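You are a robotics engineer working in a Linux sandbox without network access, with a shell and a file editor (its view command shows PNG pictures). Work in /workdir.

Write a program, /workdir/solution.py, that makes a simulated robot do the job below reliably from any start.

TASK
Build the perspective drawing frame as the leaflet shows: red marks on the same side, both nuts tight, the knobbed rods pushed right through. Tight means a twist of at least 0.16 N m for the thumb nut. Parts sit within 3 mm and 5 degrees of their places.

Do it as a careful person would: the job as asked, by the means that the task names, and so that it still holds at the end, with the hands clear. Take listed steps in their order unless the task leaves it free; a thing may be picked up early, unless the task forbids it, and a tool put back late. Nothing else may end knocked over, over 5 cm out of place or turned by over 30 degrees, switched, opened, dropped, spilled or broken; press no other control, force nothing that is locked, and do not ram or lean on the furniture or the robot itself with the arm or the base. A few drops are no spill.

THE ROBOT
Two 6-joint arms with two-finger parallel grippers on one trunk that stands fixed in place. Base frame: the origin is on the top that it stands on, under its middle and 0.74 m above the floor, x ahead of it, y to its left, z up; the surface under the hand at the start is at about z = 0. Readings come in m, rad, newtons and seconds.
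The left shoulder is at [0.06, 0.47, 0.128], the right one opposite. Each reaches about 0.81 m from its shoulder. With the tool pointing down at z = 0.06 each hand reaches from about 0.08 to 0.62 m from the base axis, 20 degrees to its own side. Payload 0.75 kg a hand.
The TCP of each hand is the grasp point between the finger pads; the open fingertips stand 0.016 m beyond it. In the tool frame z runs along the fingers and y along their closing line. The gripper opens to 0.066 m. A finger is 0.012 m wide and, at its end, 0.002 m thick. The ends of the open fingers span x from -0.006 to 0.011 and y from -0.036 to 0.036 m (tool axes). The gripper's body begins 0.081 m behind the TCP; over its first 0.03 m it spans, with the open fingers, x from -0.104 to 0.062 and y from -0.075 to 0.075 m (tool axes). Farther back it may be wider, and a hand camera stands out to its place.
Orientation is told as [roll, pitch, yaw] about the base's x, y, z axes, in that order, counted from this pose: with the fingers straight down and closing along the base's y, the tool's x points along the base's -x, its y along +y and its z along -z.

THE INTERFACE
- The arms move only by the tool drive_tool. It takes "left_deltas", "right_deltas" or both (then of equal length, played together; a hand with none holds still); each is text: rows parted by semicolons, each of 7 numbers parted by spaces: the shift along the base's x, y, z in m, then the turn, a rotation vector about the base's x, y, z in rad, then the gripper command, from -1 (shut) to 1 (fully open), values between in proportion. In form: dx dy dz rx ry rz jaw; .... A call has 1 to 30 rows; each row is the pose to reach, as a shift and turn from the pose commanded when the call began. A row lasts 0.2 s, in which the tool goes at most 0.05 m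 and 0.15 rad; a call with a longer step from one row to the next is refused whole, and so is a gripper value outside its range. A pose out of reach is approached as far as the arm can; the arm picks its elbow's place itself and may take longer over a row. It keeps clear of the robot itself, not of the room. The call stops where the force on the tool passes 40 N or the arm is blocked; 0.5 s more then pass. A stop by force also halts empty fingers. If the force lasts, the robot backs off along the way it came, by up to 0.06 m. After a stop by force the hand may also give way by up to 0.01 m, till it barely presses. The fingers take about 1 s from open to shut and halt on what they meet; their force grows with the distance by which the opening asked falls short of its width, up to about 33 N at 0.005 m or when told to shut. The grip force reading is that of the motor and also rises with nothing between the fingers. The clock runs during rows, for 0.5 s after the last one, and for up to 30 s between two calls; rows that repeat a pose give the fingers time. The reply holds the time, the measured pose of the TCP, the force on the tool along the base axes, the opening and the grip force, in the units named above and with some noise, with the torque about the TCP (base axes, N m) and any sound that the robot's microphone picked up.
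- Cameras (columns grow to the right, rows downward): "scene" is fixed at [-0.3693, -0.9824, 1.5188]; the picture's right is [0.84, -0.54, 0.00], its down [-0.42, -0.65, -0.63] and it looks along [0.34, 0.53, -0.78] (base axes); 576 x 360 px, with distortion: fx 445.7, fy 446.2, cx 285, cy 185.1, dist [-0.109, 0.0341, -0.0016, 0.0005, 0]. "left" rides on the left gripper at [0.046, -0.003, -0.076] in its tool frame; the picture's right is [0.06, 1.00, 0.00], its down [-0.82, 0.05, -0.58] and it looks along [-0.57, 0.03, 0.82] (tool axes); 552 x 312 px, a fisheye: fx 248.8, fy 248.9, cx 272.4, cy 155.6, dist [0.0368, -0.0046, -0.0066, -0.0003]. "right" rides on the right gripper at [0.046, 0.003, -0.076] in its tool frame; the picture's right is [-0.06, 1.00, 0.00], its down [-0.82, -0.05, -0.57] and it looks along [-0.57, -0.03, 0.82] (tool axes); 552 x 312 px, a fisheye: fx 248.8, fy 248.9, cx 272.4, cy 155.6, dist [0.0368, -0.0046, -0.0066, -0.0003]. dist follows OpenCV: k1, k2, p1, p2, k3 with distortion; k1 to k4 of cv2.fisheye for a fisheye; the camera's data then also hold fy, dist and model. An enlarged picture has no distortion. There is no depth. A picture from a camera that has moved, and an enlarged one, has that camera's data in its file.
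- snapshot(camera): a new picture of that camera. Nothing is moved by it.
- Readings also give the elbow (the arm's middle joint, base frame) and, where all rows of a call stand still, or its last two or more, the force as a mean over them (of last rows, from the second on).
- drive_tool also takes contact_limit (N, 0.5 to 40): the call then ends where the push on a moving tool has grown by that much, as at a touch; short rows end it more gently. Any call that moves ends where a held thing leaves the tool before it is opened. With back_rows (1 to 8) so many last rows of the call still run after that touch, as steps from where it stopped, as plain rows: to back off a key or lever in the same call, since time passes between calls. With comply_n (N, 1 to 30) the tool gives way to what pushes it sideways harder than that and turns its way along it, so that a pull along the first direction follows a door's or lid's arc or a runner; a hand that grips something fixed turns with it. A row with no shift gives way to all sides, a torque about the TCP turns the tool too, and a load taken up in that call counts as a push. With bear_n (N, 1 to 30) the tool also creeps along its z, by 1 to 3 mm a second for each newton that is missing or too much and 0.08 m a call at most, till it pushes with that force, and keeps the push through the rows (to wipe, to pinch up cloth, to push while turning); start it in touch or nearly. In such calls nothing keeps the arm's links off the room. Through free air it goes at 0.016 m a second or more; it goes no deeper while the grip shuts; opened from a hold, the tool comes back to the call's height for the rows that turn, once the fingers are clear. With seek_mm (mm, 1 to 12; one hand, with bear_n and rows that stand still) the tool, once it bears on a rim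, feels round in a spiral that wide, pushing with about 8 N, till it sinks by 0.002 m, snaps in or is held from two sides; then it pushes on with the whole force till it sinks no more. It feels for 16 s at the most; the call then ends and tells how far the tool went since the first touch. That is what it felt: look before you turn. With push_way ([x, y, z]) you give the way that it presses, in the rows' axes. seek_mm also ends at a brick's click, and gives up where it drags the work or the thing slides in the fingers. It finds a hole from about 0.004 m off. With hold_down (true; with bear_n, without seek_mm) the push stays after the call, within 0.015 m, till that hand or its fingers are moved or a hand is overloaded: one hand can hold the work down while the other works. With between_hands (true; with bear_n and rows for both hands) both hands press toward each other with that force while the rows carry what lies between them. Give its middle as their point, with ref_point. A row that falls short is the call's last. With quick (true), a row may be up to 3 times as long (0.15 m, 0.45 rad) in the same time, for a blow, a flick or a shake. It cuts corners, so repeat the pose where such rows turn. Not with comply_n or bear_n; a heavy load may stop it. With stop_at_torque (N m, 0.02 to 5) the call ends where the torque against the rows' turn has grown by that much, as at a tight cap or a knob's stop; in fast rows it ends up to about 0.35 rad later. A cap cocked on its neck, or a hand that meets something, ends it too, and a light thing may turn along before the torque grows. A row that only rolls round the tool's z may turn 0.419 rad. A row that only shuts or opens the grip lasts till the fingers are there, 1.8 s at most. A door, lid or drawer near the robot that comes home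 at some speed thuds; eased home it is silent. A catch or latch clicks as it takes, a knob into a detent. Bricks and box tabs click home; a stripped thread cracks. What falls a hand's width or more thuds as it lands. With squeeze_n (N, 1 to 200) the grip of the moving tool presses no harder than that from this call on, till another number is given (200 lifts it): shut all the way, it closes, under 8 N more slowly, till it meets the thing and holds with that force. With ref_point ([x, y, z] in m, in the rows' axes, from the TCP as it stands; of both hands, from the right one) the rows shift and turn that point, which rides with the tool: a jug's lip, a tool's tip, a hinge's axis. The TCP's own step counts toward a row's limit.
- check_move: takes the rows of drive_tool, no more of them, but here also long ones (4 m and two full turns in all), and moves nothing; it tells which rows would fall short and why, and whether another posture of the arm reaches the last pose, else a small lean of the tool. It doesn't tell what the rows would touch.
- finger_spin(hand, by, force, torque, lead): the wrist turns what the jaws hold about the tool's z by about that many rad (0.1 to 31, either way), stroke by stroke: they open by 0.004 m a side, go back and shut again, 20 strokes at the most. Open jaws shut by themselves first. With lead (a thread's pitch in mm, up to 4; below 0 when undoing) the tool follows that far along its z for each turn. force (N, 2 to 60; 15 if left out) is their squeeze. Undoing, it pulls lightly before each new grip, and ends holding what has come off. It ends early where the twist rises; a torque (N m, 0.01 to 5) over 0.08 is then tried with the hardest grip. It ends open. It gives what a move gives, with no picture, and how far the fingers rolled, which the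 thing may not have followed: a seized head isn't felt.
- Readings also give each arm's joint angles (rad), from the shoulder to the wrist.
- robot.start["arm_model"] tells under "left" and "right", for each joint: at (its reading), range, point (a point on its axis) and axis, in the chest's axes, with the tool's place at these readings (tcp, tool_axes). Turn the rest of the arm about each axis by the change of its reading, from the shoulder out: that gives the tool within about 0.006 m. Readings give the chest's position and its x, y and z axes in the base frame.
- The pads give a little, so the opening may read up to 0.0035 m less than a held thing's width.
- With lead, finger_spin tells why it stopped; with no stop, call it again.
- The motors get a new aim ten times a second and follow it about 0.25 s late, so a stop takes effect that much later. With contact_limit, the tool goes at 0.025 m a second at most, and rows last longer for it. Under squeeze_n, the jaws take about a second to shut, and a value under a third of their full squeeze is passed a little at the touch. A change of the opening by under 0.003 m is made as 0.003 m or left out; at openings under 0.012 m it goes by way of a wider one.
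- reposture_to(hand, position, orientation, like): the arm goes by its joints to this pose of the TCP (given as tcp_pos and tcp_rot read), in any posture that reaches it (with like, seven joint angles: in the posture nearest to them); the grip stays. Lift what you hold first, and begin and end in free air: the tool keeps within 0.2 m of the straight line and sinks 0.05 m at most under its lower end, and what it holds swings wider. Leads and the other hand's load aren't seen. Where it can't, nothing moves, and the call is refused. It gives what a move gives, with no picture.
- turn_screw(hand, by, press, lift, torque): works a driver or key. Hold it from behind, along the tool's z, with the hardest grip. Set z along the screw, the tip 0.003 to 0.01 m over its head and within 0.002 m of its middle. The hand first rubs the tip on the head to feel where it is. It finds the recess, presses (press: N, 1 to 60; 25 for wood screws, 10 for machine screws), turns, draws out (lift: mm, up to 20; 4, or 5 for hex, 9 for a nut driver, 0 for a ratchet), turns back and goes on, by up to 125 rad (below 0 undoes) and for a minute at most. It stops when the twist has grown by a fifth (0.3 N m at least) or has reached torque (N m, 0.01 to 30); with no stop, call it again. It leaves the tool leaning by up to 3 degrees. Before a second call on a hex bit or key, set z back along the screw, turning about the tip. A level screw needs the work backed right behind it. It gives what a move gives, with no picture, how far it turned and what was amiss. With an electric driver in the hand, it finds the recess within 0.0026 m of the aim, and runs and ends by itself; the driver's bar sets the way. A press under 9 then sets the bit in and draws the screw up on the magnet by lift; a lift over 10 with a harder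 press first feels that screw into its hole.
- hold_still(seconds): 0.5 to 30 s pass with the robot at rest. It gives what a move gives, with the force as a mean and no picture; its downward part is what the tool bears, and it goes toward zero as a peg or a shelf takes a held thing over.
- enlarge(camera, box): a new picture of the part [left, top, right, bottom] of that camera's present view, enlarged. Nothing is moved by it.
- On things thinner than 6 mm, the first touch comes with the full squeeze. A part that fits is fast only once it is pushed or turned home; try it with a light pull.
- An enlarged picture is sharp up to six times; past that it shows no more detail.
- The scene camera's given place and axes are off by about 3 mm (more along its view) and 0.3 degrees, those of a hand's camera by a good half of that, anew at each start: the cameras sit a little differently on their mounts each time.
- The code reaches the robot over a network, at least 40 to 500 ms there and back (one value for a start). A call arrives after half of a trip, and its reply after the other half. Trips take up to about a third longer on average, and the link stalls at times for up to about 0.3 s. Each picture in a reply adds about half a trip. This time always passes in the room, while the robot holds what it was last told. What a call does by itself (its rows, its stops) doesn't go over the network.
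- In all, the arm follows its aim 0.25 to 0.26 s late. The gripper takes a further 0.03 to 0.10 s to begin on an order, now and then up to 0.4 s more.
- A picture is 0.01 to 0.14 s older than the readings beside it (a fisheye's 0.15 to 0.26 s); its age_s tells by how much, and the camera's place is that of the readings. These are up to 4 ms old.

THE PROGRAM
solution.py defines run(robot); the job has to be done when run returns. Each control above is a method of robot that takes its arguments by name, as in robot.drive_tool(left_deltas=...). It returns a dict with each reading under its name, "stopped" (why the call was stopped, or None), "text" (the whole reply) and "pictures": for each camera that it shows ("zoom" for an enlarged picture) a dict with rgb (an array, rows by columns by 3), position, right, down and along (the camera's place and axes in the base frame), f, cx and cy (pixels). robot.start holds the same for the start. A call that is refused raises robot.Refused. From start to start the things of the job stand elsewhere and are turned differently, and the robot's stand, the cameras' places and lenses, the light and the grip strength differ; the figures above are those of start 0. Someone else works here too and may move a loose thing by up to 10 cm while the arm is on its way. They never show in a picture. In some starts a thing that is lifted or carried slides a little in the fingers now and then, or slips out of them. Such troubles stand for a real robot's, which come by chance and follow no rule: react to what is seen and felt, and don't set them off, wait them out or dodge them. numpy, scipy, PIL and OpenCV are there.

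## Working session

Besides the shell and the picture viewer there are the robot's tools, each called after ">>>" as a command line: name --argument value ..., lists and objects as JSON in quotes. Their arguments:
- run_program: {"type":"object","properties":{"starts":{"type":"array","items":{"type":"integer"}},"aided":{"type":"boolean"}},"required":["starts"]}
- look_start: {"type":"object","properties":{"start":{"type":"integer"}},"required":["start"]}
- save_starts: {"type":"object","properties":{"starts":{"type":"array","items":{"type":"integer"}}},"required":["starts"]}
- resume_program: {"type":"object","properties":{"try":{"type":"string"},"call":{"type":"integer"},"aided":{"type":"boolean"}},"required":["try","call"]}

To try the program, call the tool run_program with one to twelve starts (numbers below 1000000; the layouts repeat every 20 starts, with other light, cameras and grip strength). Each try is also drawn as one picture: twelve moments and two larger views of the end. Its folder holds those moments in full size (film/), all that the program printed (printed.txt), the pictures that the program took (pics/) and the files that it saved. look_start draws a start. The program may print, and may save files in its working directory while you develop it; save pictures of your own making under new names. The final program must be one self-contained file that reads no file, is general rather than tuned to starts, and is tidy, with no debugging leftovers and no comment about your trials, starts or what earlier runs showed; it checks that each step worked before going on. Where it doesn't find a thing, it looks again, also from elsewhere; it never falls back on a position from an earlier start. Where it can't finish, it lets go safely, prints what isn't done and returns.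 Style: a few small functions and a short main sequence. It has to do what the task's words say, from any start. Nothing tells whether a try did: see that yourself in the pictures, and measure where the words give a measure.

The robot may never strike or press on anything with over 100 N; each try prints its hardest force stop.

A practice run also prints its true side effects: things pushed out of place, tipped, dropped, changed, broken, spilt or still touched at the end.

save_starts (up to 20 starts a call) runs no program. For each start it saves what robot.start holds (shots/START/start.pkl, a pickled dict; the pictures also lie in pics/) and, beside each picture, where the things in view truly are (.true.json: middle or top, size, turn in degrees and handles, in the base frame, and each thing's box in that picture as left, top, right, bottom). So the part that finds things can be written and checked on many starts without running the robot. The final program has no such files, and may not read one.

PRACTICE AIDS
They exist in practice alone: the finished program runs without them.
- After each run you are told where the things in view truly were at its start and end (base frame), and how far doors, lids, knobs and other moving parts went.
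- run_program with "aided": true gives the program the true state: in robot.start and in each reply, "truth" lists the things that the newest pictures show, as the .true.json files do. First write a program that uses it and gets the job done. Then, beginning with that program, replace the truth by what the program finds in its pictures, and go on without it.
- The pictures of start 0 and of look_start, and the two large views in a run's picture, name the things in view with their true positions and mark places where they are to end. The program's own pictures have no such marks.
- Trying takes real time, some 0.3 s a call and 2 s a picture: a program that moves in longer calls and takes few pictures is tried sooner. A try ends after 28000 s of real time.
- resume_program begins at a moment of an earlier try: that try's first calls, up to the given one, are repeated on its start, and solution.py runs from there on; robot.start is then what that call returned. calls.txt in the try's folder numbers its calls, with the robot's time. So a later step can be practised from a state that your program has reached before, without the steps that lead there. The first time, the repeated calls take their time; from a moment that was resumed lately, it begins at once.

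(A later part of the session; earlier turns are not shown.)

```bash
cd /workdir; cat src/e_vision.py src/g_room.py
```

```text
# ---------------------------------------------------------------- pictures

TABLE = ((-0.05, -0.62), (0.78, 0.62))


def camera_pose(picture):
    u, _, vt = np.linalg.svd(np.column_stack([picture[k] for k in ("right", "down", "along")]))
    return pose(u @ vt, picture["position"])


class View:
    """An enlarged picture (free of distortion), and the state of the hand whose camera took it."""

    def __init__(self, picture, camera):
        self.camera, self.joints, self.jaws = camera, camera.parent.q, camera.parent.shape
        self.f, self.mid = picture["f"], np.array([picture["cx"], picture["cy"]])
        self.rgb = np.asarray(picture["rgb"])
        self.size = np.array(self.rgb.shape[1::-1])
        self.tone = tones(cv2.GaussianBlur(self.rgb.astype(np.float32), (0, 0), 0.8))
        self.maps = {}

    def recall(self):
        """Set the model of the hand as it stood when the picture was taken."""
        self.camera.parent.read(self.joints)
        self.camera.parent.shape = self.jaws

    @property
    def eye(self):
        return self.camera.world[:3, 3]

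    def project(self, points):
        q = apply(inv(self.camera.world), points)
        return q[..., :2] / np.maximum(q[..., 2:], 1e-4) * self.f + self.mid

    def inside(self, pixels, margin=2):
        return ((pixels > margin) & (pixels < self.size - 1 - margin)).all(-1)

    def edge_maps(self, blur):
        """For eight slants, at half size: how near an edge of that slant is, within blur pixels."""
        if not self.maps:
            tone = cv2.GaussianBlur(self.tone, (0, 0), 0.8)
            gx, gy = (cv2.Sobel(tone, cv2.CV_32F, 1 - k, k, scale=0.25) for k in (0, 1))
            xx, xy, yy = (gx * gx).sum(-1), (gx * gy).sum(-1), (gy * gy).sum(-1)
            size, slant = np.hypot(xx - yy, 2 * xy) ** 0.5, np.arctan2(2 * xy, xx - yy)
            size = np.maximum(size - cv2.blur(size, (9, 9)) - 0.012, 0)
            self.maps[0] = [(255 * size / (size + 0.03) * np.clip(3 * np.cos(slant - k * math.pi / 4) - 1.8, 0, 1))
                            .astype(np.uint8) for k in range(8)]
        if blur not in self.maps:
            disc = cv2.getStructuringElement(cv2.MORPH_ELLIPSE, (blur // 2 * 2 + 1,) * 2)
            self.maps[blur] = np.array([cv2.GaussianBlur(cv2.dilate(m, disc), (0, 0), 0.4 * blur)[::2, ::2]
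                                        for m in self.maps[0]])
        return self.maps[blur] / np.float32(255)


def tones(rgb):
    """Brightness and two colour axes, on a scale where shade matters little."""
    r, g, b = np.moveaxis(np.log(rgb + 14), -1, 0)
    return np.stack([(r + g + b) / 3, 2.0 * (r - g), 1.2 * (g - b)], -1).astype(np.float32)


def sample(image, pixels):
    shape = pixels.shape[:-1]
    maps = pixels.reshape(shape[0], -1, 2).astype(np.float32)
    return cv2.remap(image, maps, None, cv2.INTER_LINEAR, borderMode=cv2.BORDER_REPLICATE).reshape(*shape, -1)


def along_lines(lines, count):
    """Points spread along lines, each with its tangent and dark side; and the line of each."""
    index = np.repeat(np.arange(len(lines)), count)
    part = (np.arange(len(index)) - np.repeat(np.cumsum(count) - count, count) + 0.5) / count[index]
    a, b = lines[index, :3], lines[index, 3:6]
    return np.column_stack([a + (b - a) * part[:, None], unit(b - a), lines[index, 12:]]), index


def edge_points(view, body, others, spacing=5.0):
    """Points on the body's visible edges: place, tangent and dark side in its own axes, and weight."""
    T = body.world
    eye = apply(inv(T), view.eye)
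    lines = body.shape.edges(eye)
    span = np.linalg.norm(view.project(apply(T, lines[:, :3])) - view.project(apply(T, lines[:, 3:6])), axis=1)
    count = np.clip(np.round(span / spacing), 1, 60).astype(int)
    table, index = along_lines(lines, count)
    table = np.column_stack([table, np.minimum(span / count / spacing, 1)[index]])
    table = table[view.inside(view.project(apply(T, table[:, :3])))]
    table = table[~body.shape.hides(eye, table[:, :3], -0.15 * MM)]
    for other in others:
        if other is not body and len(table):
            back = inv(other.world)
            near = table[:, :3] + unit(eye - table[:, :3]) * 2 * MM
            table = table[~other.shape.hides(apply(back, view.eye), apply(back @ T, near), 0.3 * MM)]
    return table


def image_edges(view, body, table):
    """World points, pixels, picture normals and signs toward the dark side of edge points."""
    T = body.world
    points = apply(T, table[:, :3])
    pixels = view.project(points)
    along = unit(view.project(apply(T, table[:, :3] + 1e-4 * table[:, 3:6])) - pixels)
    normal = along[:, ::-1] * (1, -1)
    dark = np.sign(((view.project(apply(T, table[:, :3] + 1e-4 * table[:, 6:9])) - pixels) * normal).sum(1))
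    return points, pixels, normal, dark * table[:, 6:9].any(1)


def edge_strength(view, pixels, normal, dark, reach):
    """How much the picture changes across each edge point, for shifts along its normal."""
    steps = np.arange(-reach - 2, reach + 3)
    line = pixels[:, None] + normal[:, None] * steps[None, :, None]
    along = (normal[:, ::-1] * (-1, 1))[:, None]
    tone = sum(sample(view.tone, line + along * k) for k in (-1.5, 0, 1.5)) / 3
    change = tone[:, 2:] - tone[:, :-2]
    light = np.exp(tone[..., 0])
    light = (light[:, 2:] - light[:, :-2]) / cv2.blur(light, (7, 1))[:, 1:-1]
    strength = np.sqrt(light ** 2 + (change[..., 1:] ** 2).sum(-1))
    return np.where(light * dark[:, None] > 0, 0, strength)


def nearest_edges(strength, spread):
    """Offset and weight of the likeliest edge on each line of strengths."""
    left, mid, right = strength[:, :-2], strength[:, 1:-1], strength[:, 2:]
    reach = mid.shape[1] // 2
    exact = np.arange(-reach, reach + 1) + np.clip(0.5 * (right - left) / np.maximum(2 * mid - left - right, 1e-6), -0.5, 0.5)
    worth = np.where((mid >= left) & (mid > right) & (mid > 0.04), mid / (mid + 0.1), 0)
    best = np.argmax(worth * np.exp(-0.5 * (exact / spread) ** 2), 1)
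    rows = np.arange(len(mid))
    return exact[rows, best], worth[rows, best]


def pixel_rates(view, body, points, free):
    """How the pixels of the body's points move as each free body shifts and turns in its own axes."""
    C = view.camera.world
    q = apply(inv(C), points)
    pull = (C[:3, :2].T[None] - (q[:, :2] / q[:, 2:])[:, :, None] * C[:3, 2]) * (view.f / q[:, 2])[:, None, None]
    blocks = []
    for other in free:
        T = other.world
        sign = (other in body.chain()) - (other in view.camera.chain())
        blocks += [sign * pull @ T[:3, :3], sign * np.cross((points - T[:3, 3])[:, None], pull) @ T[:3, :3]]
    return np.concatenate(blocks, -1)


def slants(normal):
    return np.round(np.arctan2(normal[..., 1], normal[..., 0]) / math.pi * 8).astype(int) % 8


def best_apart(draws, scores, scale, count):
    """The best of the draws, no two of them within one step of the scale."""
    order, best = draws[np.argsort(-scores)[:20 * count]], []
    while len(order) and len(best) < count:
        best.append(order[0])
        order = order[np.linalg.norm((order - order[0]) / scale, axis=1) > 1]
    return np.array(best)


# ---------------------------------------------------------------- searching a picture for a shape

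def template(shape, rest, count=64):
    """Points along the edges that a resting shape shows from above and around: place, tangent and two faces of each."""
    found = []
    for eye in apply(inv(rest), [(0, 0, 5), (3, 3, 5), (3, -3, 5), (-3, 3, 5), (-3, -3, 5)]):
        lines = shape.edges(eye)
        length = np.linalg.norm(np.cross(lines[:, 3:6] - lines[:, :3], unit(eye)), axis=1) * np.where(lines[:, 12:].any(1), 2, 1)
        table, index = along_lines(lines, np.round(length / length.sum() * 600).astype(int))
        found.append(np.c_[table[:, :6], lines[index, 6:12]][~shape.hides(eye, table[:, :3], -0.15 * MM)])
    found = np.vstack(found)
    found = found[np.linspace(0, len(found) - 1, count).astype(int)].reshape(-1, 4, 3) @ rest[:3, :3].T
    found[:, 0] += rest[:3, 3]
    return found


def open_maps(view, blur, others):
    """Edge maps that are neutral where known things cover the picture, and beyond its rim."""
    maps = view.edge_maps(blur)
    cover = np.ones(maps.shape[1:], np.uint8)
    cover[1:-1, 1:-1] = 0
    for other in others:
        for corners in other.shape.corners:
            points = apply(other.world, corners)
            if apply(inv(view.camera.world), points)[:, 2].min() > 0.004:
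                cv2.fillConvexPoly(cover, cv2.convexHull(np.round(view.project(points) / 2).astype(np.int32)), 1)
    maps[:, cover > 0] = 0.12
    return maps


def edge_scores(view, maps, edges, spots):
    """The mean of the edge maps along those edges that face the camera, for each spot (x, y, yaw)."""
    back, scores = inv(view.camera.world), []
    for part in np.array_split(spots, len(spots) // 1000 + 1):
        c, s, none = np.cos(part[:, 2]), np.sin(part[:, 2]), np.zeros(len(part))
        R = back[:3, :3] @ np.array([[c, -s, none], [s, c, none], [none, none, none + 1]]).transpose(2, 0, 1)
        q, tangent, *faces = (R.astype(np.float32) @ vectors for vectors in edges.transpose(1, 2, 0).astype(np.float32))
        q += apply(back, part * (1, 1, 0))[:, :, None]
        xy = q[:, :2] / np.maximum(q[:, 2:], 0.01)
        along = tangent[:, :2] - xy * tangent[:, 2:]
        u, v = (np.clip((xy[:, k] * view.f + view.mid[k]) / 2, 0, maps.shape[2 - k] - 1).astype(np.int32) for k in (0, 1))
        slant = np.round(np.arctan2(-along[:, 0], along[:, 1]) * (8 / math.pi)).astype(np.int32) & 7
        weight = np.hypot(along[:, 0], along[:, 1]) * (np.minimum(*((q * face).sum(1) for face in faces)) < 0)
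        scores.append((maps[slant, v, u] * weight).sum(1) / (weight.sum(1) + 1))
    return np.concatenate(scores)


def sightings(view, shape, rest, others, yaws, count=3):
    """The likeliest poses, with scores, at which the shape rests in the picture."""
    edges = template(shape, rest)
    points = edges[:, 0]
    radius = np.linalg.norm(points[:, :2], axis=1).max()
    pixel = (view.eye[2] - points[:, 2].mean()) / view.f
    blurs = (20, 14, 8) if radius > 60 * pixel else (8, 5, 3)
    scale, rng = np.array([1, 1, 1 / radius]) * pixel, np.random.default_rng(0)
    step = 0.8 * blurs[0] * scale
    grid = np.mgrid[TABLE[0][0]:TABLE[1][0]:step[0], TABLE[0][1]:TABLE[1][1]:step[1]].reshape(2, -1).T
    grid = grid[view.inside(view.project(np.c_[grid, np.full(len(grid), points[:, 2].mean())]), -0.3 * radius / pixel)]
    spots = np.array([np.c_[grid, np.full(len(grid), yaw)] for yaw in np.arange(*yaws, step[2])]).reshape(-1, 3)
    if not len(spots):
        return []
    for blur in blurs + blurs[-1:]:
        maps = open_maps(view, blur, others)
        scores = edge_scores(view, maps, edges[::3 if blur == blurs[0] else 1], spots)
        best = best_apart(spots, scores, 1.2 * blur * scale, 100)
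        spots = np.repeat(best, 30, 0)
        spots += rng.normal(size=spots.shape) * 0.35 * blur * scale * (np.arange(len(spots)) % 30 > 0)[:, None]
    best = best_apart(best, edge_scores(view, maps, edges, best), np.array([0.4 * radius, 0.4 * radius, 0.8]), count)
    return [(score, flat(*spot) @ rest) for score, spot in zip(edge_scores(view, maps, edges, best), best)]


# ---------------------------------------------------------------- fitting a shape to a picture

def spread(shift_mm, turn_deg):
    """A pose covariance from the spreads along and about a body's own axes."""
    return np.diag(np.maximum(np.r_[np.broadcast_to(shift_mm, 3) * MM, np.broadcast_to(turn_deg, 3) * DEG], 1e-5) ** 2)


class Fit:
    """Moves the free bodies, within their joint covariance, till the body's edges meet the picture's."""

    def __init__(self, view, body, free, cov, others):
        self.view, self.body, self.free, self.others = view, body, free, others
        self.first = [b.T for b in free]
        self.cov, self.prior = cov, np.linalg.inv(cov)
        self.seen, self.share = 0.0, 0.0

    def place(self, poses):
        for body, T in zip(self.free, poses):
            body.T = T

    def nudge(self, change):
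        self.place([b.T @ twist(d) for b, d in zip(self.free, change.reshape(-1, 6))])

    def gone(self):
        return np.concatenate([gap(np.eye(4), inv(T) @ b.T) for T, b in zip(self.first, self.free)])

    def refine(self, reaches):
        for step, reach in enumerate(reaches):
            if step % 2 == 0:
                table = edge_points(self.view, self.body, self.others)
            if not len(table):
                self.seen, self.share = 0.0, 0.0
                break
            points, pixels, normal, dark = image_edges(self.view, self.body, table)
            offset, worth = nearest_edges(edge_strength(self.view, pixels, normal, dark, reach), 0.6 * reach)
            weight = table[:, 9] * np.where(dark != 0, 2.0, 1.0)
            self.seen = weight.sum()
            close = np.clip(0.3 * MM * self.view.f / np.linalg.norm(points - self.view.eye, axis=1), 1.3, 2.4)
            self.share = weight[(worth > 0) & (np.abs(offset) < close)].sum() / max(self.seen, 12)
            J = (pixel_rates(self.view, self.body, points, self.free) * normal[:, :, None]).sum(1)
            gone, change = self.gone(), np.zeros(len(self.prior))
            for scale in (0.6 * reach, 0.35 * reach, 0.25 * reach):
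                w = worth * weight / (1 + ((offset - J @ change) / max(scale, 0.6)) ** 2) ** 2 / max(0.5 * reach, 1.5) ** 2
                self.cov = np.linalg.inv(J.T @ (J * w[:, None]) + self.prior)
                change = self.cov @ (J.T @ (w * offset) - self.prior @ gone)
            self.nudge(change)
        return self

    def guesses(self, count):
        """Changes of the free poses, drawn from their covariance, under which many edges meet edges."""
        table = edge_points(self.view, self.body, self.others, 9.0)
        if len(table) < 4:
            return []
        points, pixels, normal, dark = image_edges(self.view, self.body, table)
        slant, weight = slants(normal), table[:, 9] * np.where(dark != 0, 3.0, 1.0)
        root = np.linalg.cholesky(np.linalg.inv(self.prior))
        effect = pixel_rates(self.view, self.body, points, self.free).reshape(-1, len(root)) @ root
        _, gain, ways = np.linalg.svd(effect / math.sqrt(len(table)), full_matrices=False)
        if gain[0] < 2.0:
            return []
        gain, ways, rng = gain[:6] + 1e-9, ways[:6], np.random.default_rng(0)
        draws = rng.normal(size=(3000, 6)) * 1.3 * np.clip(gain / 4, 0, 1)
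        for blur in [b for b in (14, 8, 5) if b < gain[0]] + [3, 2]:
            maps = self.view.edge_maps(blur)
            at = pixels + (draws @ ways @ effect.T).reshape(len(draws), -1, 2)
            at = np.clip(at / 2, 0, np.array(maps.shape[:0:-1]) - 1).astype(int)
            scores = maps[slant, at[..., 1], at[..., 0]] @ weight / weight.sum() - 0.004 * (draws ** 2).sum(1)
            best = best_apart(draws, scores, max(0.8 * blur, 3) / gain, 30)
            draws = np.repeat(best, 50, 0)
            jitter = rng.normal(size=draws.shape) * np.minimum(0.45 * blur / gain, 0.6) * np.clip(gain / 2, 0, 1)
            draws = draws + jitter * (np.arange(len(draws)) % 50 > 0)[:, None]
        return list(best[:count] @ ways @ root.T)

    def search(self, count=3):
        """Refine from the present poses and from a few good guesses, and keep the best."""
        results = []
        for change in [np.zeros(len(self.prior))] + self.guesses(count):
            self.place(self.first)
            self.nudge(change)
            gone = self.refine((7, 5, 3, 2)).gone()
            results.append((self.share - 0.002 * gone @ self.prior @ gone, [b.T for b in self.free]))
        self.place(max(results, key=lambda r: r[0])[1])
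        return self.refine((3, 2, 2))


def swing_to_tip(view, rod, pivot):
    """Swing a rod that points away from the camera about a pivot, till its tip is where its colour ends in the picture."""
    along = np.linspace(0.06, -0.06, 400)
    line = apply(rod.world, along[:, None] * Z)
    colour = sample(view.tone, view.project(line)[:, None])[:, 0] * (0.3, 1, 1)
    unlike = np.linalg.norm(colour - np.median(colour[:80], axis=0), axis=1)
    level = np.median(unlike[-120:]) / 2
    if level > 0.06 and view.inside(view.project(line[[0, -1]])).all():
        ray = unit(line[np.argmax(np.cumsum(np.sign(level - unlike)))] - view.eye)
        axis, rim = rod.world[:3, 2], apply(rod.world, 5 * MM * Z)
        rim = rim + 2.5 * MM * unit(np.cross(axis, np.cross(view.eye - rim, axis)))
        R = swing(rim - pivot, view.eye + ray * ((rim - view.eye) @ ray) - pivot)
        rod.T = inv(rod.parent.world) @ pose(R, pivot - R @ pivot) @ rod.world


class Belief:
    """The joint covariance of all that pictures can correct: the bodies' poses and the arms' errors."""

    def __init__(self):
        self.cov, self.slots = np.zeros((0, 0)), {}

    def reset(self, body, cov):
        if body not in self.slots:
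            self.slots[body] = slice(len(self.cov), len(self.cov) + len(cov))
            self.cov = block_diag(self.cov, cov)
        slot = self.slots[body]
        self.cov[slot], self.cov[:, slot] = 0, 0
        self.cov[slot, slot] = cov

    def loosen(self, body, cov):
        self.cov[self.slots[body], self.slots[body]] += cov

    def rates(self, free):
        rates = np.zeros((6 * len(free), len(self.cov)))
        for k, body in enumerate(free):
            rates[6 * k:6 * k + 6, self.slots[body]] = body.rates()
        return rates

    def fit(self, view, body, others, least):
        """Fit the body to the picture, and take the result in if at least this share of its edges is found."""
        free = [b for b in dict.fromkeys(view.camera.chain() + body.chain()) if b in self.slots]
        rates = self.rates(free)
        prior = rates @ self.cov @ rates.T + block_diag(*[b.jitter for b in free])
        fit = Fit(view, body, free, prior, others).search()
        gone, fit.result = fit.gone(), inv(view.camera.world) @ body.world
        fit.place(fit.first)
        if fit.share >= least:
            gain = self.cov @ rates.T @ fit.prior
            self.cov = self.cov - gain @ (prior - fit.cov) @ gain.T
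            self.cov = (self.cov + self.cov.T) / 2
            for thing, slot in self.slots.items():
                thing.correct(gain[slot] @ gone)
        return fit


# ---------------------------------------------------------------- keeping clear

ROOMY = 0.022
SWEEP = np.array([0.5, 0.5, 0.45, 0.25, 0.3, 0.15])
WANDER = np.array([0.25, 0.3, 0.35, 0.2, 0.3, 0.4])


def merged(bodies, frame=np.eye(4)):
    shape = Shape()
    for body in bodies:
        shape.add(body.shape, frame @ body.world)
    return shape


def sweep(a, b):
    """About how far the hand goes between two sets of joint angles."""
    return norm((b - a) * SWEEP)


def path_length(path):
    return sum(map(sweep, path, path[1:]))


class Room:
    """What an arm has to keep clear of."""

    def __init__(self, side, bodies):
        self.side, self.shape = side, merged(bodies)

    def clearance(self, tool, q):
        T, joints, _ = arm_frames(self.side, q)
        forearm = self.shape.distance(np.linspace(joints[2], joints[3], 8), ROOMY + 0.04) - 0.04
        return self.shape.apart(tool, T, min(forearm, (tool.skin @ T[2, :3]).min() + T[2, 3]))

    def waypoints(self, start, goal, rng):
        """Joint angles worth passing: above and behind both ends, then ever farther from the straight way."""
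        for height, end in itertools.product((0.03, 0.06, 0.1, 0.15), (start, goal)):
            T = arm_frames(self.side, end)[0]
            yield from joint_angles(self.side, np.array([shift(Z * height) @ T, T @ shift(-Z * height)]))
        for count in range(1000):
            yield start + (goal - start) * rng.uniform(-0.1, 1.1) + rng.normal(size=6) * WANDER * rng.uniform(0.2, 1 + count / 400)

    def route(self, tool, start, goal, ramp):
        """Joint angles to pass on the way. The hand keeps farther off things, by ramp, the farther it is from both ends."""
        ends = [(q, self.clearance(tool, q) - 0.002) for q in (start, goal)]

        def free(q):
            return self.clearance(tool, q) >= min([ROOMY - 0.002] + [c + ramp * max(sweep(q, end) - 0.02, 0) for end, c in ends])

        def open_leg(a, b):
            return all(free(q) for q in rng.permutation(np.linspace(a, b, int(sweep(a, b) / 0.008) + 3)[1:-1]))

        def link(paths, q):
            nearest = sorted((path + [q] for path in paths), key=path_length)
            return next((path for path in nearest[:3] + nearest[3::len(nearest) // 4 + 1] if open_leg(*path[-2:])), None)

        rng, trees, found = np.random.default_rng(0), ([[start]], [[goal]]), []
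        if open_leg(start, goal):
            return [start, goal]
        for q in self.waypoints(start, goal, rng):
            if within_limits(q, 0.08) and free(q):
                links = [link(paths, q) for paths in trees]
                for paths, path in zip(trees, links):
                    paths += [path] if path else []
                found += [links[0] + links[1][-2::-1]] if all(links) else []
            if len(found) >= 6:
                break
        return min(found, key=lambda path: path_length(path) + 0.05 * len(path), default=None)
```

```bash
cd /workdir; cat src/h_world.py src/i_carry.py
```

```text
# ---------------------------------------------------------------- finding things and getting about

SURVEY = ((0.12, 0.25, 70, 0), (0.20, 0.10, 30, 0), (0.38, 0.20, 10, 10), (0.42, 0.40, 0, 5), (0.22, 0.45, 0, -5))
SECOND_SURVEY = ((0.15, 0.33, 110, 0), (0.27, 0.14, 70, 10), (0.40, 0.28, -30, 12), (0.36, 0.50, 50, 0), (0.30, 0.33, -40, 0))
PARK, HIGH = (0.20, 0.42, 0, 0), 0.29
SIGHT_LINE = rot(-Y * 18 * DEG) @ Z
FROM_ABOVE = [(-0.2, 0, 1), (-0.6, 0, 1), (-0.4, 0.5, 1), (-0.4, -0.5, 1), (0.2, 0.4, 1), (0.2, -0.4, 1)]
FACING_THE_ROBOT = (-120 * DEG, -60 * DEG)
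ON_TOP = spread((6, 6, 0), (0, 0, 4))
SLACK = {"upright": spread((0.5, 0.5, 0.3), (0.3, 0.3, 1)), "rod": spread((0.5, 0.5, 0.3), (2.5, 2.5, 0)),
         "peep sight": spread((0.7, 0.7, 0.3), (2, 2, 2)), "knobbed rod": spread((0.4, 0.7, 3), (0.3, 0.1, 0))}


def overhead(side, x, y, yaw, tilt):
    """A hand pose above all things on the table, mirrored for the right arm."""
    return pose(rot(Z * SIDE[side] * yaw * DEG) @ rot(-Y * tilt * DEG) @ DOWN, (x, -SIDE[side] * y, HIGH))


def in_axes(T, cov):
    """A pose covariance given about some frame, in the axes of a body that stands at T in that frame."""
    R = T[:3, :3].T
    carry = np.block([[R, R @ np.cross(np.eye(3), T[:3, 3]).T], [np.zeros((3, 3)), R]])
    return carry @ cov @ carry.T


class Thing(Body):
    """A thing on the table."""

    def __init__(self, name, T=None, parent=None):
        self.kind = KINDS[name]
        super().__init__(name, self.kind.shape, T, parent)
        self.seat, self.origin = None, None

    @property
    def built(self):
        return self.seat is not None

    def yaws(self, rest):
        """The range of turns on the table that covers all the ways in which it can look."""
        return FACING_THE_ROBOT if self.name == "leaflet" else (0, 2 * math.pi / (len(self.kind.twins) if rest[2, 2] > 0.9 else 1))

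    @property
    def middle(self):
        return apply(self.world, self.shape.skin.mean(0))


class World:
    """The arms, and what is known of the things before them."""

    def __init__(self, robot):
        self.robot, self.belief, self.things, self.in_work = robot, Belief(), [], None
        self.arms = [Arm(robot, side, self.belief) for side in SIDE]
        self.trunk = Body("robot", robot_shape())

    def named(self, name):
        return [thing for thing in self.things if thing.name == name]

    def other(self, arm):
        return self.arms[arm is self.arms[0]]

    def obstacles(self, without=None):
        return [self.trunk] + [thing for thing in self.things if without not in thing.chain()]

    def travel(self, arm, T):
        """Take the hand to a pose along a free way."""
        tool = merged([arm.hand] + [arm.held] * bool(arm.held), inv(arm.hand.T))
        tool.add(hand_shape(round(arm.jaw / MM)), np.eye(4))
        room, ends = Room(arm.side, self.obstacles(arm.held) + [self.other(arm).hand]), (arm.hand.true_q, arm.joints_for(T))
        path = room.route(tool, *ends, 0.15) or room.route(tool, *ends, 0.02)
        if not path:
            raise Trouble(f"the {arm.side} arm finds no free way")
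        rows = []
        for a, b in zip(path, path[1:]):
            count = int(max(sweep(a, b) / 0.03, np.abs(b - a).max() / 0.13)) + 1
            rows += [a + (b - a) * share for share in np.r_[np.arange(1, count), count - 0.3, count] / count]
        arm.go(rows)

    def park(self, arm):
        T = overhead(arm.side, *PARK)
        if norm(gap(arm.hand.T, T)[:3]) > 0.03:
            self.travel(arm, T)

    def fit(self, view, body, least=0.6):
        view.recall()
        return self.belief.fit(view, body, self.things + [view.camera.parent], least)

    def look(self, arm, point, half_angle, bodies):
        """Correct the bodies' poses from a new picture; tells for each whether it was found."""
        view = arm.picture(point, half_angle)
        return [self.fit(view, body).share >= 0.6 for body in bodies]

    def confirm(self, arm, thing, point, half_angle):
        """Correct the poses of a thing and of what it stands in; it has to be found."""
        chain = thing.chain()[::-1]
        self.belief.loosen(chain[0], in_axes(pose(chain[0].T[:3, :3]), spread((1, 1, 0), (0, 0, 0.4))))
        if not self.look(arm, point, half_angle, chain)[-1]:
            raise Trouble(f"the {thing.name} is not where it was")

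    def now(self):
        """Set the models of the hands back to the present, after work on older pictures."""
        for arm in self.arms:
            arm.update(arm.reply)

    def survey(self, stations):
        """Pictures of the whole table from both hands."""
        views = []
        for arm in self.arms:
            self.park(self.other(arm))
            for station in stations:
                self.travel(arm, overhead(arm.side, *station))
                views.append(arm.picture(apply(arm.hand.T, 0.3 * Z), 0.6))
                self.fit(views[-1], arm.hand, 0.7)
                if station is stations[1]:
                    views += [arm.picture((0.55, 0, 0.1), 0.7), arm.picture((0.5, 0, 0), 0.4)]
        return views

    def look_from(self, point, sides, distance, half_angle):
        """A picture of the point from one of these sides, by whichever hand gets there with ease."""
        turns = [(side, swing(SIGHT_LINE, -side) @ rot(SIGHT_LINE * a * DEG)) for side in unit(sides) for a in range(0, 360, 15)]
        poses = np.array([pose(R, point + side * distance - R @ LENS) for side, R in turns])
        options = [(cost, arm, T) for arm in self.arms for cost, T in zip(strain(arm.side, poses), poses) if cost < np.inf]
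        for _, arm, T in sorted(options, key=lambda option: option[0]):
            if Room(arm.side, self.obstacles()).clearance(hand_shape(66), arm.joints_for(T)) >= ROOMY:
                self.park(self.other(arm))
                arm.jaw = OPEN
                self.travel(arm, T)
                return arm.picture(point, half_angle)
        raise Trouble("no place is found to look from")

    def take_in(self, thing, views):
        """Correct the pose of a thing from all the pictures."""
        for view in views:
            self.fit(view, thing, 0.7)
        self.now()


class Search:
    """Looks for a thing, with all that it carries, in a set of pictures."""

    def __init__(self, world, thing, views, load=()):
        self.world, self.thing, self.views = world, thing, views
        self.known = [other for other in world.things if thing not in other.chain()]
        family = [thing, *load] + [other for other in world.things if thing in other.chain()[1:]]
        self.shape, self.taken = merged(family, inv(thing.world)), merged(self.known + [world.trunk])

    def support(self, view, T):
        """How well a picture bears out that the thing stands about there, and the pose that fits it best."""
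        view.recall()
        model, doubt = Body("model", self.shape, T), in_axes(pose(T[:3, :3]), ON_TOP) + spread(1, 0.5)
        fit = Fit(view, model, [model], doubt, self.known + [view.camera.parent]).search()
        self.world.now()
        return fit.seen * (fit.share - 0.65), model.T

    def sightings(self, rests):
        """Views and poses worth a closer fit: first the best of each picture, then the second best, and so on."""
        seen = []
        for view in self.views:
            view.recall()
            covers = self.known + [view.camera.parent]
            spots = [spot for rest in rests for spot in sightings(view, self.shape, rest, covers, self.thing.yaws(rest))]
            seen += [(rank, -score, view, T) for rank, (score, T) in enumerate(sorted(spots, key=lambda s: -s[0]))]
        return [(view, T) for _, _, view, T in sorted(seen, key=lambda s: s[:2])]

    def same(self, A, B):
        return any(np.abs(apply(A @ twin, self.shape.skin) - apply(B, self.shape.skin)).max() < 0.012 for twin in self.thing.kind.twins)

    def stays(self):
        """Whether the pictures show the thing about where it was."""
        if sum(self.support(view, self.thing.world)[0] - 0.5 for view in self.views) < 0:
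            return False
        self.world.belief.loosen(self.thing, in_axes(pose(self.thing.world[:3, :3]), spread((3, 3, 0), (0, 0, 1))))
        self.world.take_in(self.thing, self.views)
        return True

    def vacant(self, T):
        middle = apply(T, [self.thing.shape.skin.mean(0)])
        return self.taken.distance(middle, 0.01) > 0 and self.taken.apart(self.thing.shape, T, 0) > -0.004

    def candidates(self, rests):
        """Poses that the pictures agree on, best first, each with its score and its best view."""
        found = []
        for count, (view, T) in enumerate(self.sightings(rests)):
            if not any(self.same(T, other) for _, _, other in found):
                score, T = self.support(view, T)
                if score > 2 and self.vacant(T):
                    found.append((score + sum(max(self.support(v, T)[0], -5) for v in self.views if v is not view), view, T))
            if count >= len(self.views) and any(score > 15 for score, _, _ in found):
                break
        note('   found', self.thing.name, [(round(f[0]), f1(f[2][:3, 3])) for f in found])
        return sorted(found, key=lambda f: -f[0])

    def closer(self, T):
        """A closer picture of the thing, if it stands at this pose."""
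        middle = apply(T, self.shape.skin.mean(0))
        sides = [side for side in FROM_ABOVE if not self.taken.hides(middle + 0.3 * unit(side), middle + [0.008 * Z], 0.005)]
        return self.world.look_from(middle, sides or FROM_ABOVE, 0.28, 0.3)

    def finds(self, rests):
        """Place the thing where the pictures show it to rest; a faint sighting has to stand a closer look."""
        for score, view, T in self.candidates(rests)[:4]:
            if score < 60:
                view = self.closer(T)
                score, T = self.support(view, T)
                note('closer', self.thing.name, f1(T[:3, 3]), round(score))
            if score > 6:
                rest = max(rests, key=lambda rest: rest[2, :3] @ T[2, :3] - abs(rest[2, 3] - T[2, 3]))
                self.thing.T, self.thing.parent = flat(*T[:2, 3], yaw_of(T @ inv(rest))) @ rest, None
                self.world.belief.reset(self.thing, in_axes(pose(self.thing.T[:3, :3]), ON_TOP))
                self.world.take_in(self.thing, dict.fromkeys([view] + self.views))
                return True
        return False


def find_all(world):
    """Look over the table till every thing of the job is found."""
    missing, views = ["board", "stand", "rest", "rail", "leaflet", "nut", "nut", "post"], []
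    for arm in world.arms:
        arm.rise(HIGH)
    for stations in (SURVEY, SECOND_SURVEY):
        views += world.survey(stations)
        for name in list(missing):
            thing = Thing(name)
            load = [Thing(kind, T, thing) for kind, T in STOCK.get(name, [])]
            if Search(world, thing, views, load).finds(thing.kind.rests):
                missing.remove(name)
                world.things += [thing, *load]
                for part in load:
                    world.belief.reset(part, SLACK[part.name])
        if not missing:
            return
    if missing != ["leaflet"]:
        raise Trouble("not found: " + ", ".join(missing))


# ---------------------------------------------------------------- choosing how to carry a part

BACK, LIFT, HOVER = 0.055, 0.04, 0.03
GAPE = 0.018
FINGERTIP = np.array([(-1.1, 0, 16.1), (8.9, 0, 16.1)]) * MM
Carry = collections.namedtuple("Carry", "cost arm hold goal")


def strain(side, T):
    """A cost for hand poses that grows as joints near their limits."""
    margin = leeway(joint_angles(side, T))
    return np.where(margin.min(-1) > 0.07, (np.maximum(1 - margin / 0.45, 0) ** 2).sum(-1), np.inf)


def station_poses(T, out):
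    """Where the hand passes as it comes to grip at T, or lets go there, and as it carries the part along out."""
    drawn = [T + np.pad(out[..., None] * share, [(0, 0)] * (out.ndim - 1) + [(0, 1), (3, 0)]) for share in (0.5, 1)]
    return [T, T @ shift(-Z * BACK / 2), T @ shift(-Z * BACK)] + drawn


def open_hand(hold):
    return hand_shape(round(min(hold.width + GAPE, OPEN) / MM))


def station_cost(room, hold, T, out):
    """A cost that grows as the hand comes closer to things; endless where it would touch them."""
    least = ROOMY
    for P in station_poses(T, out):
        least = min(least, room.clearance(open_hand(hold), joint_angles(room.side, P)))
        if least < 0.002:
            return np.inf
    return 4 * max(1 - least / 0.012, 0) ** 2


def off_the_top(hold, part, T):
    """The hold, raised where need be to keep the fingertips off the top on which the part rests."""
    floor = 0 if part.parent else apply(T, part.shape.skin)[:, 2].min()
    lack = floor + 0.0025 - apply(T @ hold.pose, FINGERTIP)[:, 2].min()
    return Hold(inv(T) @ shift(Z * lack) @ T @ hold.pose, hold.width, hold.cost + lack / 0.008) if 0 < lack < 0.009 else hold


def plan_carry(world, part, start, goals, depth=0, arms=None, ways=None, planned=()):
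    """The best arm, hold and goal for taking the part from start (None: it is held) to one of the goal poses."""
    ways, goals = ways or part.kind.holds, np.array(goals)
    ways = ways if start is None else [off_the_top(hold, part, start) for hold in ways]
    grips, outs = np.array([hold.pose for hold in ways]), goals[:, :3, 2] * (depth + HOVER) if depth else np.tile(Z * LIFT, (len(goals), 1))
    best = Carry(np.inf, None, None, None)
    for arm in arms or world.arms:
        room = Room(arm.side, [*world.obstacles(part), *planned])
        costs = np.array([hold.cost for hold in ways]) + sum(strain(arm.side, P) for P in station_poses(goals[:, None] @ grips, outs[:, None])) / 2
        if start is not None:
            costs = costs + sum(strain(arm.side, P) for P in station_poses(start @ grips, Z * LIFT)) / 3

        @functools.cache
        def taking(k):
            fits = part.shape.apart(open_hand(ways[k]), ways[k].pose, ROOMY) > 0.003
            return 0 if start is None else station_cost(room, ways[k], start @ grips[k], Z * LIFT) if fits else np.inf

        for g, k in zip(*np.unravel_index(np.argsort(costs, None), costs.shape)):
            if costs[g, k] >= best.cost - 0.1:
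                break
            if costs[g, k] + taking(k) < best.cost:
                cost = costs[g, k] + taking(k) + station_cost(room, ways[k], goals[g] @ grips[k], outs[g])
                best = Carry(cost, arm, ways[k], g) if cost < best.cost else best
    return best


def free_spots(world, part, near, keep_off=()):
    """Poses, nearest first, at which the part can be put down as it rests now: on the table or the board's slab."""
    board = world.named("board")[0]
    others = merged([world.trunk, *keep_off] + [t for t in world.things if part not in t.chain() and t is not board])
    rest = max(part.kind.rests, key=lambda rest: rest[2, :3] @ part.world[2, :3])
    rest = shift(-apply(rest, part.shape.skin.mean(0)) * (1, 1, 0)) @ rest
    grid = np.mgrid[0.07:0.5:0.02, -0.5:0.5:0.025].reshape(2, -1).T
    for x, y in sorted(grid, key=lambda p: norm(p - near[:2])):
        spots = []
        for yaw in np.arange(0, 2 * math.pi, math.pi / 4)[:1 if part.name == "nut" else 8]:
            T = flat(x, y, yaw) @ rest
            skin = apply(inv(board.world) @ T, part.shape.skin) / MM
            on_slab = (np.abs(skin[:, :2] - (0, -30)) < (112, 62)).all() and np.linalg.norm(skin[:, :2] - (0, -75), axis=1).min() > 12
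            T = shift(Z * 25 * MM * on_slab) @ T
            if others.apart(part.shape, T, 0.03) >= 0.03 and (on_slab or board.shape.apart(part.shape, inv(board.world) @ T, 0.03) >= 0.03):
                spots.append(T)
        if spots:
            yield spots


def plan_relay(world, part, goals, depth, ways):
    """A spot from which the part can be taken on to its goal, and how to carry it there."""
    best, found = (np.inf, None, None), 0
    for spots in itertools.islice(free_spots(world, part, np.array([0.2, 0.0])), 60):
        for spot in spots:
            onward = plan_carry(world, part, spot, goals, depth, ways=ways)
            if onward.cost < best[0]:
                twins = [spot @ twin for twin in part.kind.twins if (spot @ twin)[2, 2] * spot[2, 2] > 0.9] or [spot]
                there = plan_carry(world, part, part.world, twins)
                found += there.cost < np.inf
                if there.cost + onward.cost < best[0]:
                    best = (there.cost + onward.cost, there, twins)
        if found >= 6:
            break
    return best
```

```bash
cd /workdir; cat src/k_build.py
```

```text
# ---------------------------------------------------------------- handling the parts

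Seat = collections.namedtuple("Seat", "parent pose mouths stride play")
FULL_GRIP, LIGHT_GRIP = 200, 12
IN_HAND = spread((1.5, 0.5, 1.5), (1, 2.5, 1))
SLID = spread((4, 0.5, 6), (1, 8, 1))
PECKS = np.array([(0, 0)] * 3 + sorted(itertools.product((0, -1, 1), repeat=2), key=norm)[1:] + [(-2, 0), (2, 0), (0, -2), (0, 2)])


def reach_for(world, arm, thing, hold):
    """Bring the open fingers round the thing, looking at it on the way."""
    world.park(world.other(arm))
    arm.jaw = min(hold.width + GAPE, OPEN)
    world.travel(arm, thing.world @ hold.pose @ shift(-Z * BACK))
    world.confirm(arm, thing, (thing.world @ hold.pose)[:3, 3], 0.55)
    back = -(thing.world @ hold.pose)[:3, 2] * 0.01
    arm.settle(shift(back * 3.5) @ thing.world @ hold.pose, back)
    world.confirm(arm, thing, (thing.world @ hold.pose)[:3, 3], 0.35)
    end = thing.world @ hold.pose
    arm.go(arm.run_up(shift(back * 3) @ end, back) + arm.line(shift(back * 3) @ end, end, 0.006))


def fetch(world, part, carry):
    """Grip the part."""
    arm, hold, world.in_work = carry.arm, carry.hold, part
    reach_for(world, arm, part, hold)
    off = gap(np.eye(4), inv(arm.hand.T) @ part.world @ hold.pose)
    arm.grip(0, squeeze_n=FULL_GRIP)
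    if not max(hold.width - 0.005, 0.0015) < arm.opening < hold.width + 0.003:
        arm.grip(hold.width + GAPE)
        arm.glide(arm.hand.T @ shift(-Z * BACK))
        raise Trouble(f"the fingers missed the {part.name}")
    part.origin = (part.parent, part.T)
    part.T, part.parent, arm.held = twist(off * (1, 0, 1, 0, 1, 0)) @ inv(hold.pose), arm.hand, part
    world.belief.reset(part, in_axes(part.T, IN_HAND))


def pick_up(world, part, carry):
    fetch(world, part, carry)
    carry.arm.glide(shift(Z * LIFT) @ carry.arm.hand.T)


def let_go(world, arm, parent, T, doubt, back=BACK):
    """Open the fingers on a part that now stands at T on the parent, and draw the hand back."""
    part = arm.held
    arm.relax()
    arm.grip(arm.opening + GAPE)
    part.T, part.parent, arm.held = T, parent, None
    world.belief.reset(part, doubt)
    arm.glide(arm.hand.T @ shift(-Z * back))


def look_at_held(world, view, part, loose):
    """Correct the pose of a part in the fingers, also if it has slid; tells whether it was seen."""
    for doubt in (IN_HAND * loose, SLID):
        world.belief.loosen(part, in_axes(part.T, doubt))
        if world.fit(view, part).share >= 0.6:
            return True
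    world.belief.reset(part, in_axes(part.T, IN_HAND))
    return False


def put_down(world, arm, goal):
    """Stand the held part on a flat top."""
    part = arm.held
    world.travel(arm, shift(Z * LIFT) @ goal @ inv(part.T))
    view = arm.picture(goal[:3, 3], 0.6)
    world.fit(view, world.named("board")[0])
    look_at_held(world, view, part, 1.0)
    end = goal @ inv(part.T)
    arm.settle(shift(Z * 0.008) @ end, Z * 0.01)
    arm.glide(shift(-Z * 0.001) @ end, 0.003, push=np.r_[-2 * Z, 0, 0, 0])
    spot = shift((part.world[:3, 3] - goal[:3, 3]) * (1, 1, 0)) @ goal
    let_go(world, arm, None, spot, in_axes(pose(spot[:3, :3]), spread((2, 2, 0), (0, 0, 2))))


def carry_to(world, part, carry, goals):
    """Take the part to one of the goal poses on a flat top."""
    pick_up(world, part, carry)
    put_down(world, carry.arm, goals[carry.goal])


def set_aside(world, part, planned):
    """Move a loose part to where planned bodies neither touch it nor wall it in; tells whether it was moved."""
    def safe(T):
        return merged(planned).apart(part.shape, T, 0.02) > 0.016 and plan_carry(world, part, T, [T], planned=planned).cost < 5

    if safe(part.world):
        return False
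    for spots in itertools.islice(free_spots(world, part, part.middle, planned), 80):
        spots = [spot @ twin for spot in spots if safe(spot) for twin in part.kind.twins[:1 if spot[2, 2] < 0.9 else None]]
        carry = spots and plan_carry(world, part, part.world, spots)
        if carry and carry.cost < 6:
            carry_to(world, part, carry, spots)
            return True
    return False


class Fitting:
    """A held part on its way into its seat, along its own z."""

    def __init__(self, world, arm, part, seat, twin):
        self.world, self.arm, self.part, self.seat, self.twin = world, arm, part, seat, twin
        self.tip = Z * part.shape.skin[:, 2].min()
        self.slack = 3.5 * MM if part.name == "knobbed rod" else 1.5 * MM

    @property
    def goal(self):
        return self.seat.parent.world @ self.seat.pose @ self.twin

    @property
    def axis(self):
        return self.goal[:3, 2]

    @property
    def entrance(self):
        return apply(self.goal, self.tip + Z * self.seat.mouths[0])

    @property
    def off(self):
        """Where the part's tip is, from where it is to end."""
        return apply(inv(self.goal) @ self.part.world, self.tip) - self.tip

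    def hand_at(self, short, aside=(0, 0)):
        return self.goal @ shift((*aside, short)) @ inv(self.part.T)

    def push(self, force):
        return np.r_[-force * self.axis, 0, 0, 0]

    def look(self, half_angle, loose):
        """Correct the poses of the part and its seat; tells whether both were seen."""
        eye, grip = self.arm.camera.world[:3, 3], self.arm.hand.T[:3, 3]
        view = self.arm.picture(eye + unit(self.entrance - eye) + unit(grip - eye) * (half_angle > 0.4), half_angle)
        marks = self.seat.parent.chain()[::-1] + [t for t in self.world.things if t.built and t.name in ("upright", "rail")]
        found = [self.world.fit(view, mark).share >= 0.6 for mark in dict.fromkeys(marks) if mark is not self.part]
        if "rod" in self.part.name and self.off[2] > self.seat.mouths[0]:
            look_at_held(self.world, view, self.part, loose)
            swing_to_tip(view, self.part, grip)
        return look_at_held(self.world, view, self.part, loose) and any(found)

    def line_up(self, mouth):
        """Bring the part just before a mouth of its seat."""
        guided = mouth < self.seat.mouths[0]
        self.arm.settle(self.hand_at(mouth + 0.001 + 2 * self.slack), self.axis * 0.009, apply(self.part.T, self.tip) * (not guided))

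    def enter(self, mouth):
        """Peck at a mouth and round it, till the part goes in."""
        if self.off[2] > mouth + 2 * HOVER:
            self.arm.glide(self.hand_at(mouth + HOVER))
            self.look(0.6, 1.0)
        for count, aside in enumerate(PECKS * self.seat.stride):
            for half_angle, loose in ((0.6, 0.3), (0.3, 0.05)) if count % 4 == 0 else ((0.35, 0.5),):
                self.line_up(mouth)
                self.look(half_angle, loose)
            start, end = self.hand_at(mouth + 2 * self.slack, aside), self.hand_at(mouth - 0.0035 - self.slack, aside)
            self.arm.thrust(start, self.axis * 0.009, end, 0.002)
            if self.off[2] < mouth - 0.0005 - self.slack:
                return True
        return False

    def wiggle(self, force, radius):
        """Circle under a push, so that the part frees itself where it has caught."""
        short, turns = self.off[2], np.linspace(0, 1, 24)
        ring = radius * np.minimum(4 * turns, 1)[:, None] * np.column_stack([np.cos(4.5 * math.pi * turns), np.sin(4.5 * math.pi * turns)])
        self.arm.go([self.arm.joints_for(self.hand_at(short, aside)) for aside in [*ring, ring[-1] / 2, (0, 0)]], self.push(force))

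    def press_home(self):
        """Push the part the rest of the way, freeing it where it catches; tells whether it is seen to be home."""
        for force, radius in ((3, 0), (5, 0), (6, 0.003), (6, 0.006), (9, 0.006), (9, 0.003), (12, 0)):
            if radius:
                self.wiggle(force - 1, radius)
            self.arm.glide(self.hand_at(0), 0.005, push=self.push(force))
            self.look(0.6, 1.0)
            if self.off[2] < self.slack + 0.001 * (force > 3):
                return True
        return False

    def finish(self):
        """Bring the part home, let go, and see that it stays."""
        if not (all(self.enter(mouth) for mouth in self.seat.mouths if mouth < self.off[2]) and self.press_home()):
            raise Trouble(f"the {self.part.name} does not go into its seat")
        let_go(self.world, self.arm, self.seat.parent, self.seat.pose, self.seat.play)
        self.world.confirm(self.arm, self.part, self.entrance, 0.6)

    def back_out(self):
        """Draw the part out of its seat."""
        self.arm.relax()
        self.arm.glide(shift(self.axis * max(self.seat.mouths[0] + HOVER - self.off[2], 0)) @ self.arm.hand.T, push=self.push(0))


# ---------------------------------------------------------------- the thumb nuts

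WRIST_ROLL, PITCH, THREAD = 2.8, 1 * MM, 6.8 * MM
TIGHT, WRIST_FRICTION, MARGIN = 0.16, 0.12, 0.06


def leave_nut(fitting, height, back=0.02):
    """Let go of the nut, which stands this high over its seat."""
    seat = fitting.seat
    let_go(fitting.world, fitting.arm, seat.parent, seat.pose @ shift(Z * height), seat.play, back)


def grip_nut(fitting, roll, squeeze):
    """Roll the wrist and take a new grip on the nut, which is on its stud."""
    arm, nut = fitting.arm, fitting.part
    arm.roll(roll)
    fitting.world.confirm(arm, nut, nut.middle, 0.4)
    heading = turn(Z * (yaw_of(inv(nut.world) @ arm.hand.T) - math.pi))
    arm.settle(nut.world @ at(0, 0, 20) @ heading @ pose(DOWN), fitting.axis * 0.012)
    arm.grip(0, squeeze_n=squeeze)
    nut.attach(arm.hand)
    arm.held = nut
    arm.glide(shift(-Z * PITCH) @ arm.hand.T, push=fitting.push(1))


def tighten(arm):
    """Turn on in small steps till the twist is ample or the knurl starts to slip; tells whether the nut is tight."""
    felt, narrowest = [0, 0, 0], arm.opening
    while len(felt) < 45 and felt[-3] < TIGHT + WRIST_FRICTION + MARGIN and arm.opening < narrowest + 0.45 * MM:
        if arm.roll(0.035):
            break
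        felt, narrowest = sorted(felt + [arm.twist]), min(narrowest, arm.opening)
        note('      tw %.2f' % arm.twist, 'q6 %.1f' % (arm.hand.q[5] / DEG), arm.reply.get('sound'), arm.opening)
    return felt[-3] > TIGHT + WRIST_FRICTION


def run_down(fitting, height):
    """Spin the held nut down with a light grip, and tighten it with the full one on the same flats of its knurl."""
    arm = fitting.arm
    for _ in range(14):
        first = arm.rolled
        seated = arm.roll(WRIST_ROLL - first, 0.25, stop_at_torque=0.05)
        height = max(height - (arm.rolled - first) / (2 * math.pi) * PITCH, 0)
        note('   stroke', f1(fitting.off), 'op', arm.opening, 'tw %.2f' % arm.twist, 'height %.1f' % (height * 1e3), seated)
        leave_nut(fitting, height)
        if seated:
            grip_nut(fitting, -math.pi * (arm.rolled > 0.5), FULL_GRIP)
            if tighten(arm):
                if height > 2.5 * MM:
                    note('TIGHT TOO HIGH')
                return leave_nut(fitting, 0, BACK)
            leave_nut(fitting, height)
        grip_nut(fitting, -WRIST_ROLL - arm.rolled, LIGHT_GRIP)
    leave_nut(fitting, height, BACK)
    raise Trouble("a nut does not get tight")


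def screw_on(fitting):
    """Set the held nut on its stud and screw it down."""
    mouth = fitting.seat.mouths[0]
    for half_angle in (0.6, 0.3):
        fitting.line_up(mouth)
        fitting.look(half_angle, 0.1)
    fitting.arm.thrust(fitting.hand_at(mouth + 0.003), fitting.axis * 0.009, fitting.hand_at(mouth - 0.005), 0.002)
    fitting.arm.grip(0, squeeze_n=LIGHT_GRIP)
    run_down(fitting, THREAD)


# ---------------------------------------------------------------- building

def seat_poses(part, seat):
    return [seat.parent.world @ seat.pose @ twin for twin in part.kind.twins]


def held_plan(world, arm, seat):
    """How the part can be brought to the seat as it is held."""
    held = Hold(inv(arm.held.T), arm.opening + 0.002, 0)
    return plan_carry(world, arm.held, None, seat_poses(arm.held, seat), seat.mouths[0], [arm], [held])


def fit_in(world, arm, seat):
    """Put the held part into the seat."""
    part, carry = arm.held, held_plan(world, arm, seat)
    if carry.arm is None:
        raise Trouble(f"the {part.name} cannot be brought to its seat as it is held")
    fitting = Fitting(world, arm, part, seat, part.kind.twins[carry.goal])
    if part.name == "nut":
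        fitting.twin = turn(Z * (SIDE[arm.side] * arm.joints_for(fitting.hand_at(0))[5] + WRIST_ROLL)) @ fitting.twin
    world.travel(arm, fitting.hand_at(seat.mouths[0] + HOVER))
    if not fitting.look(0.6, 1.0):
        raise Trouble(f"the {part.name} or its seat cannot be seen")
    try:
        screw_on(fitting) if part.name == "nut" else fitting.finish()
    except Trouble:
        if arm.holding and part.name == "nut":
            leave_nut(fitting, THREAD / 2, BACK)
        elif arm.holding:
            fitting.back_out()
        raise


def push_home(world, part, seat, ways=None):
    """Take a new grip on a part that is on its way into its seat, and finish."""
    short = norm(part.T[:3, 3] - seat.pose[:3, 3])
    carry = plan_carry(world, part, part.world, seat_poses(part, seat)[:1], short, ways=ways)
    if carry.arm is None:
        raise Trouble(f"the {part.name} cannot be gripped to push it home")
    fetch(world, part, carry)
    fitting = Fitting(world, carry.arm, part, seat, np.eye(4))
    try:
        run_down(fitting, short) if part.name == "nut" else fitting.finish()
    except Trouble:
        if carry.arm.holding:
            let_go(world, carry.arm, seat.parent, inv(seat.parent.world) @ part.world, spread(2, 1))
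        raise


def best_carry(world, parts, seat, ways):
    plans = [(plan_carry(world, part, part.world, seat_poses(part, seat), seat.mouths[0], ways=ways), part) for part in parts]
    return min(plans, key=lambda plan: plan[0].cost)


def take_one(world, parts, seats, ways):
    """Pick up the part that is best placed for one of the seats; if none is, move one to a better spot first."""
    for _ in range(3):
        for seat in seats:
            carry, part = best_carry(world, parts, seat, ways)
            if carry.arm:
                pick_up(world, part, carry)
                return carry.arm
        relays = [(plan_relay(world, part, seat_poses(part, seats[0]), seats[0].mouths[0], ways), part) for part in parts]
        (_, carry, spots), part = min(relays, key=lambda relay: relay[0][0])
        if not carry:
            break
        carry_to(world, part, carry, spots)
    raise Trouble(f"no way is found to bring a {parts[0].name} to its seat")


def install(world, name, *seats):
    """Build in one part of this name, from whatever state an earlier attempt has left. A second seat lies halfway in."""
    parts, home = [part for part in world.named(name) if not part.built], seats[0]
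    ways = [hold for hold in KINDS[name].holds if name != "nut" or hold.pose[2, 2] < -0.999]
    part, seat = next((part for part in parts if part.parent is home.parent), None), None
    if part is None:
        arm = next((arm for arm in world.arms if arm.held), None) or take_one(world, parts, seats, ways)
        part, seat = arm.held, next((seat for seat in seats if held_plan(world, arm, seat).arm), home)
        fit_in(world, arm, seat)
    if seat is not home:
        push_home(world, part, home, ways)
    part.seat = home


def steps(world):
    """The leaflet's steps: the name of a part, its seat, and a seat halfway in for a part that may need a new grip there."""
    board, post = world.named("board")[0], world.named("post")[0]
    sagging = in_axes(at(0, 0, -99), spread((0.4, 0.4, 4), (2, 4, 0)))
    for x in (91, -91):
        yield "upright", Seat(board, at(x, 65, 37), [24 * MM], 0.6 * MM, spread((0.4, 0.4, 0.2), (0.4, 0.4, 1.5)))
    for x in (40, 0, -40):
        yield "rod", Seat(board, at(x, 75, 13), [24 * MM], 1.5 * MM, spread(0.3, (2.5, 2.5, 0)))
    yield "rail", Seat(board, at(0, 69, 157), [24 * MM], 1.5 * MM, spread(0.4, 1))
    for upright in sorted(world.named("upright"), key=lambda upright: -upright.T[0, 3]):
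        yield "nut", Seat(upright, at(0, 0, 136), [8.5 * MM], 0.8 * MM, spread((0.3, 0.3, 1), (0.5, 0.5, 0)))
    for z in (77, 117):
        yield ("knobbed rod", Seat(board, at(-110, 65, 0) @ lying(z), [212 * MM, 30 * MM], 1.6 * MM, spread((0.4, 0.4, 3), (0.2, 0.2, 0))),
               Seat(board, at(-8, 65, 0) @ lying(z), [110 * MM], 1.6 * MM, sagging))
    yield "post", Seat(board, at(0, -75, 25), [14 * MM], 0.6 * MM, spread(0.4, 1))
    yield "peep sight", Seat(post, at(0, 0, 31.8), [16 * MM], 0.6 * MM, spread(0.4, 1))
```

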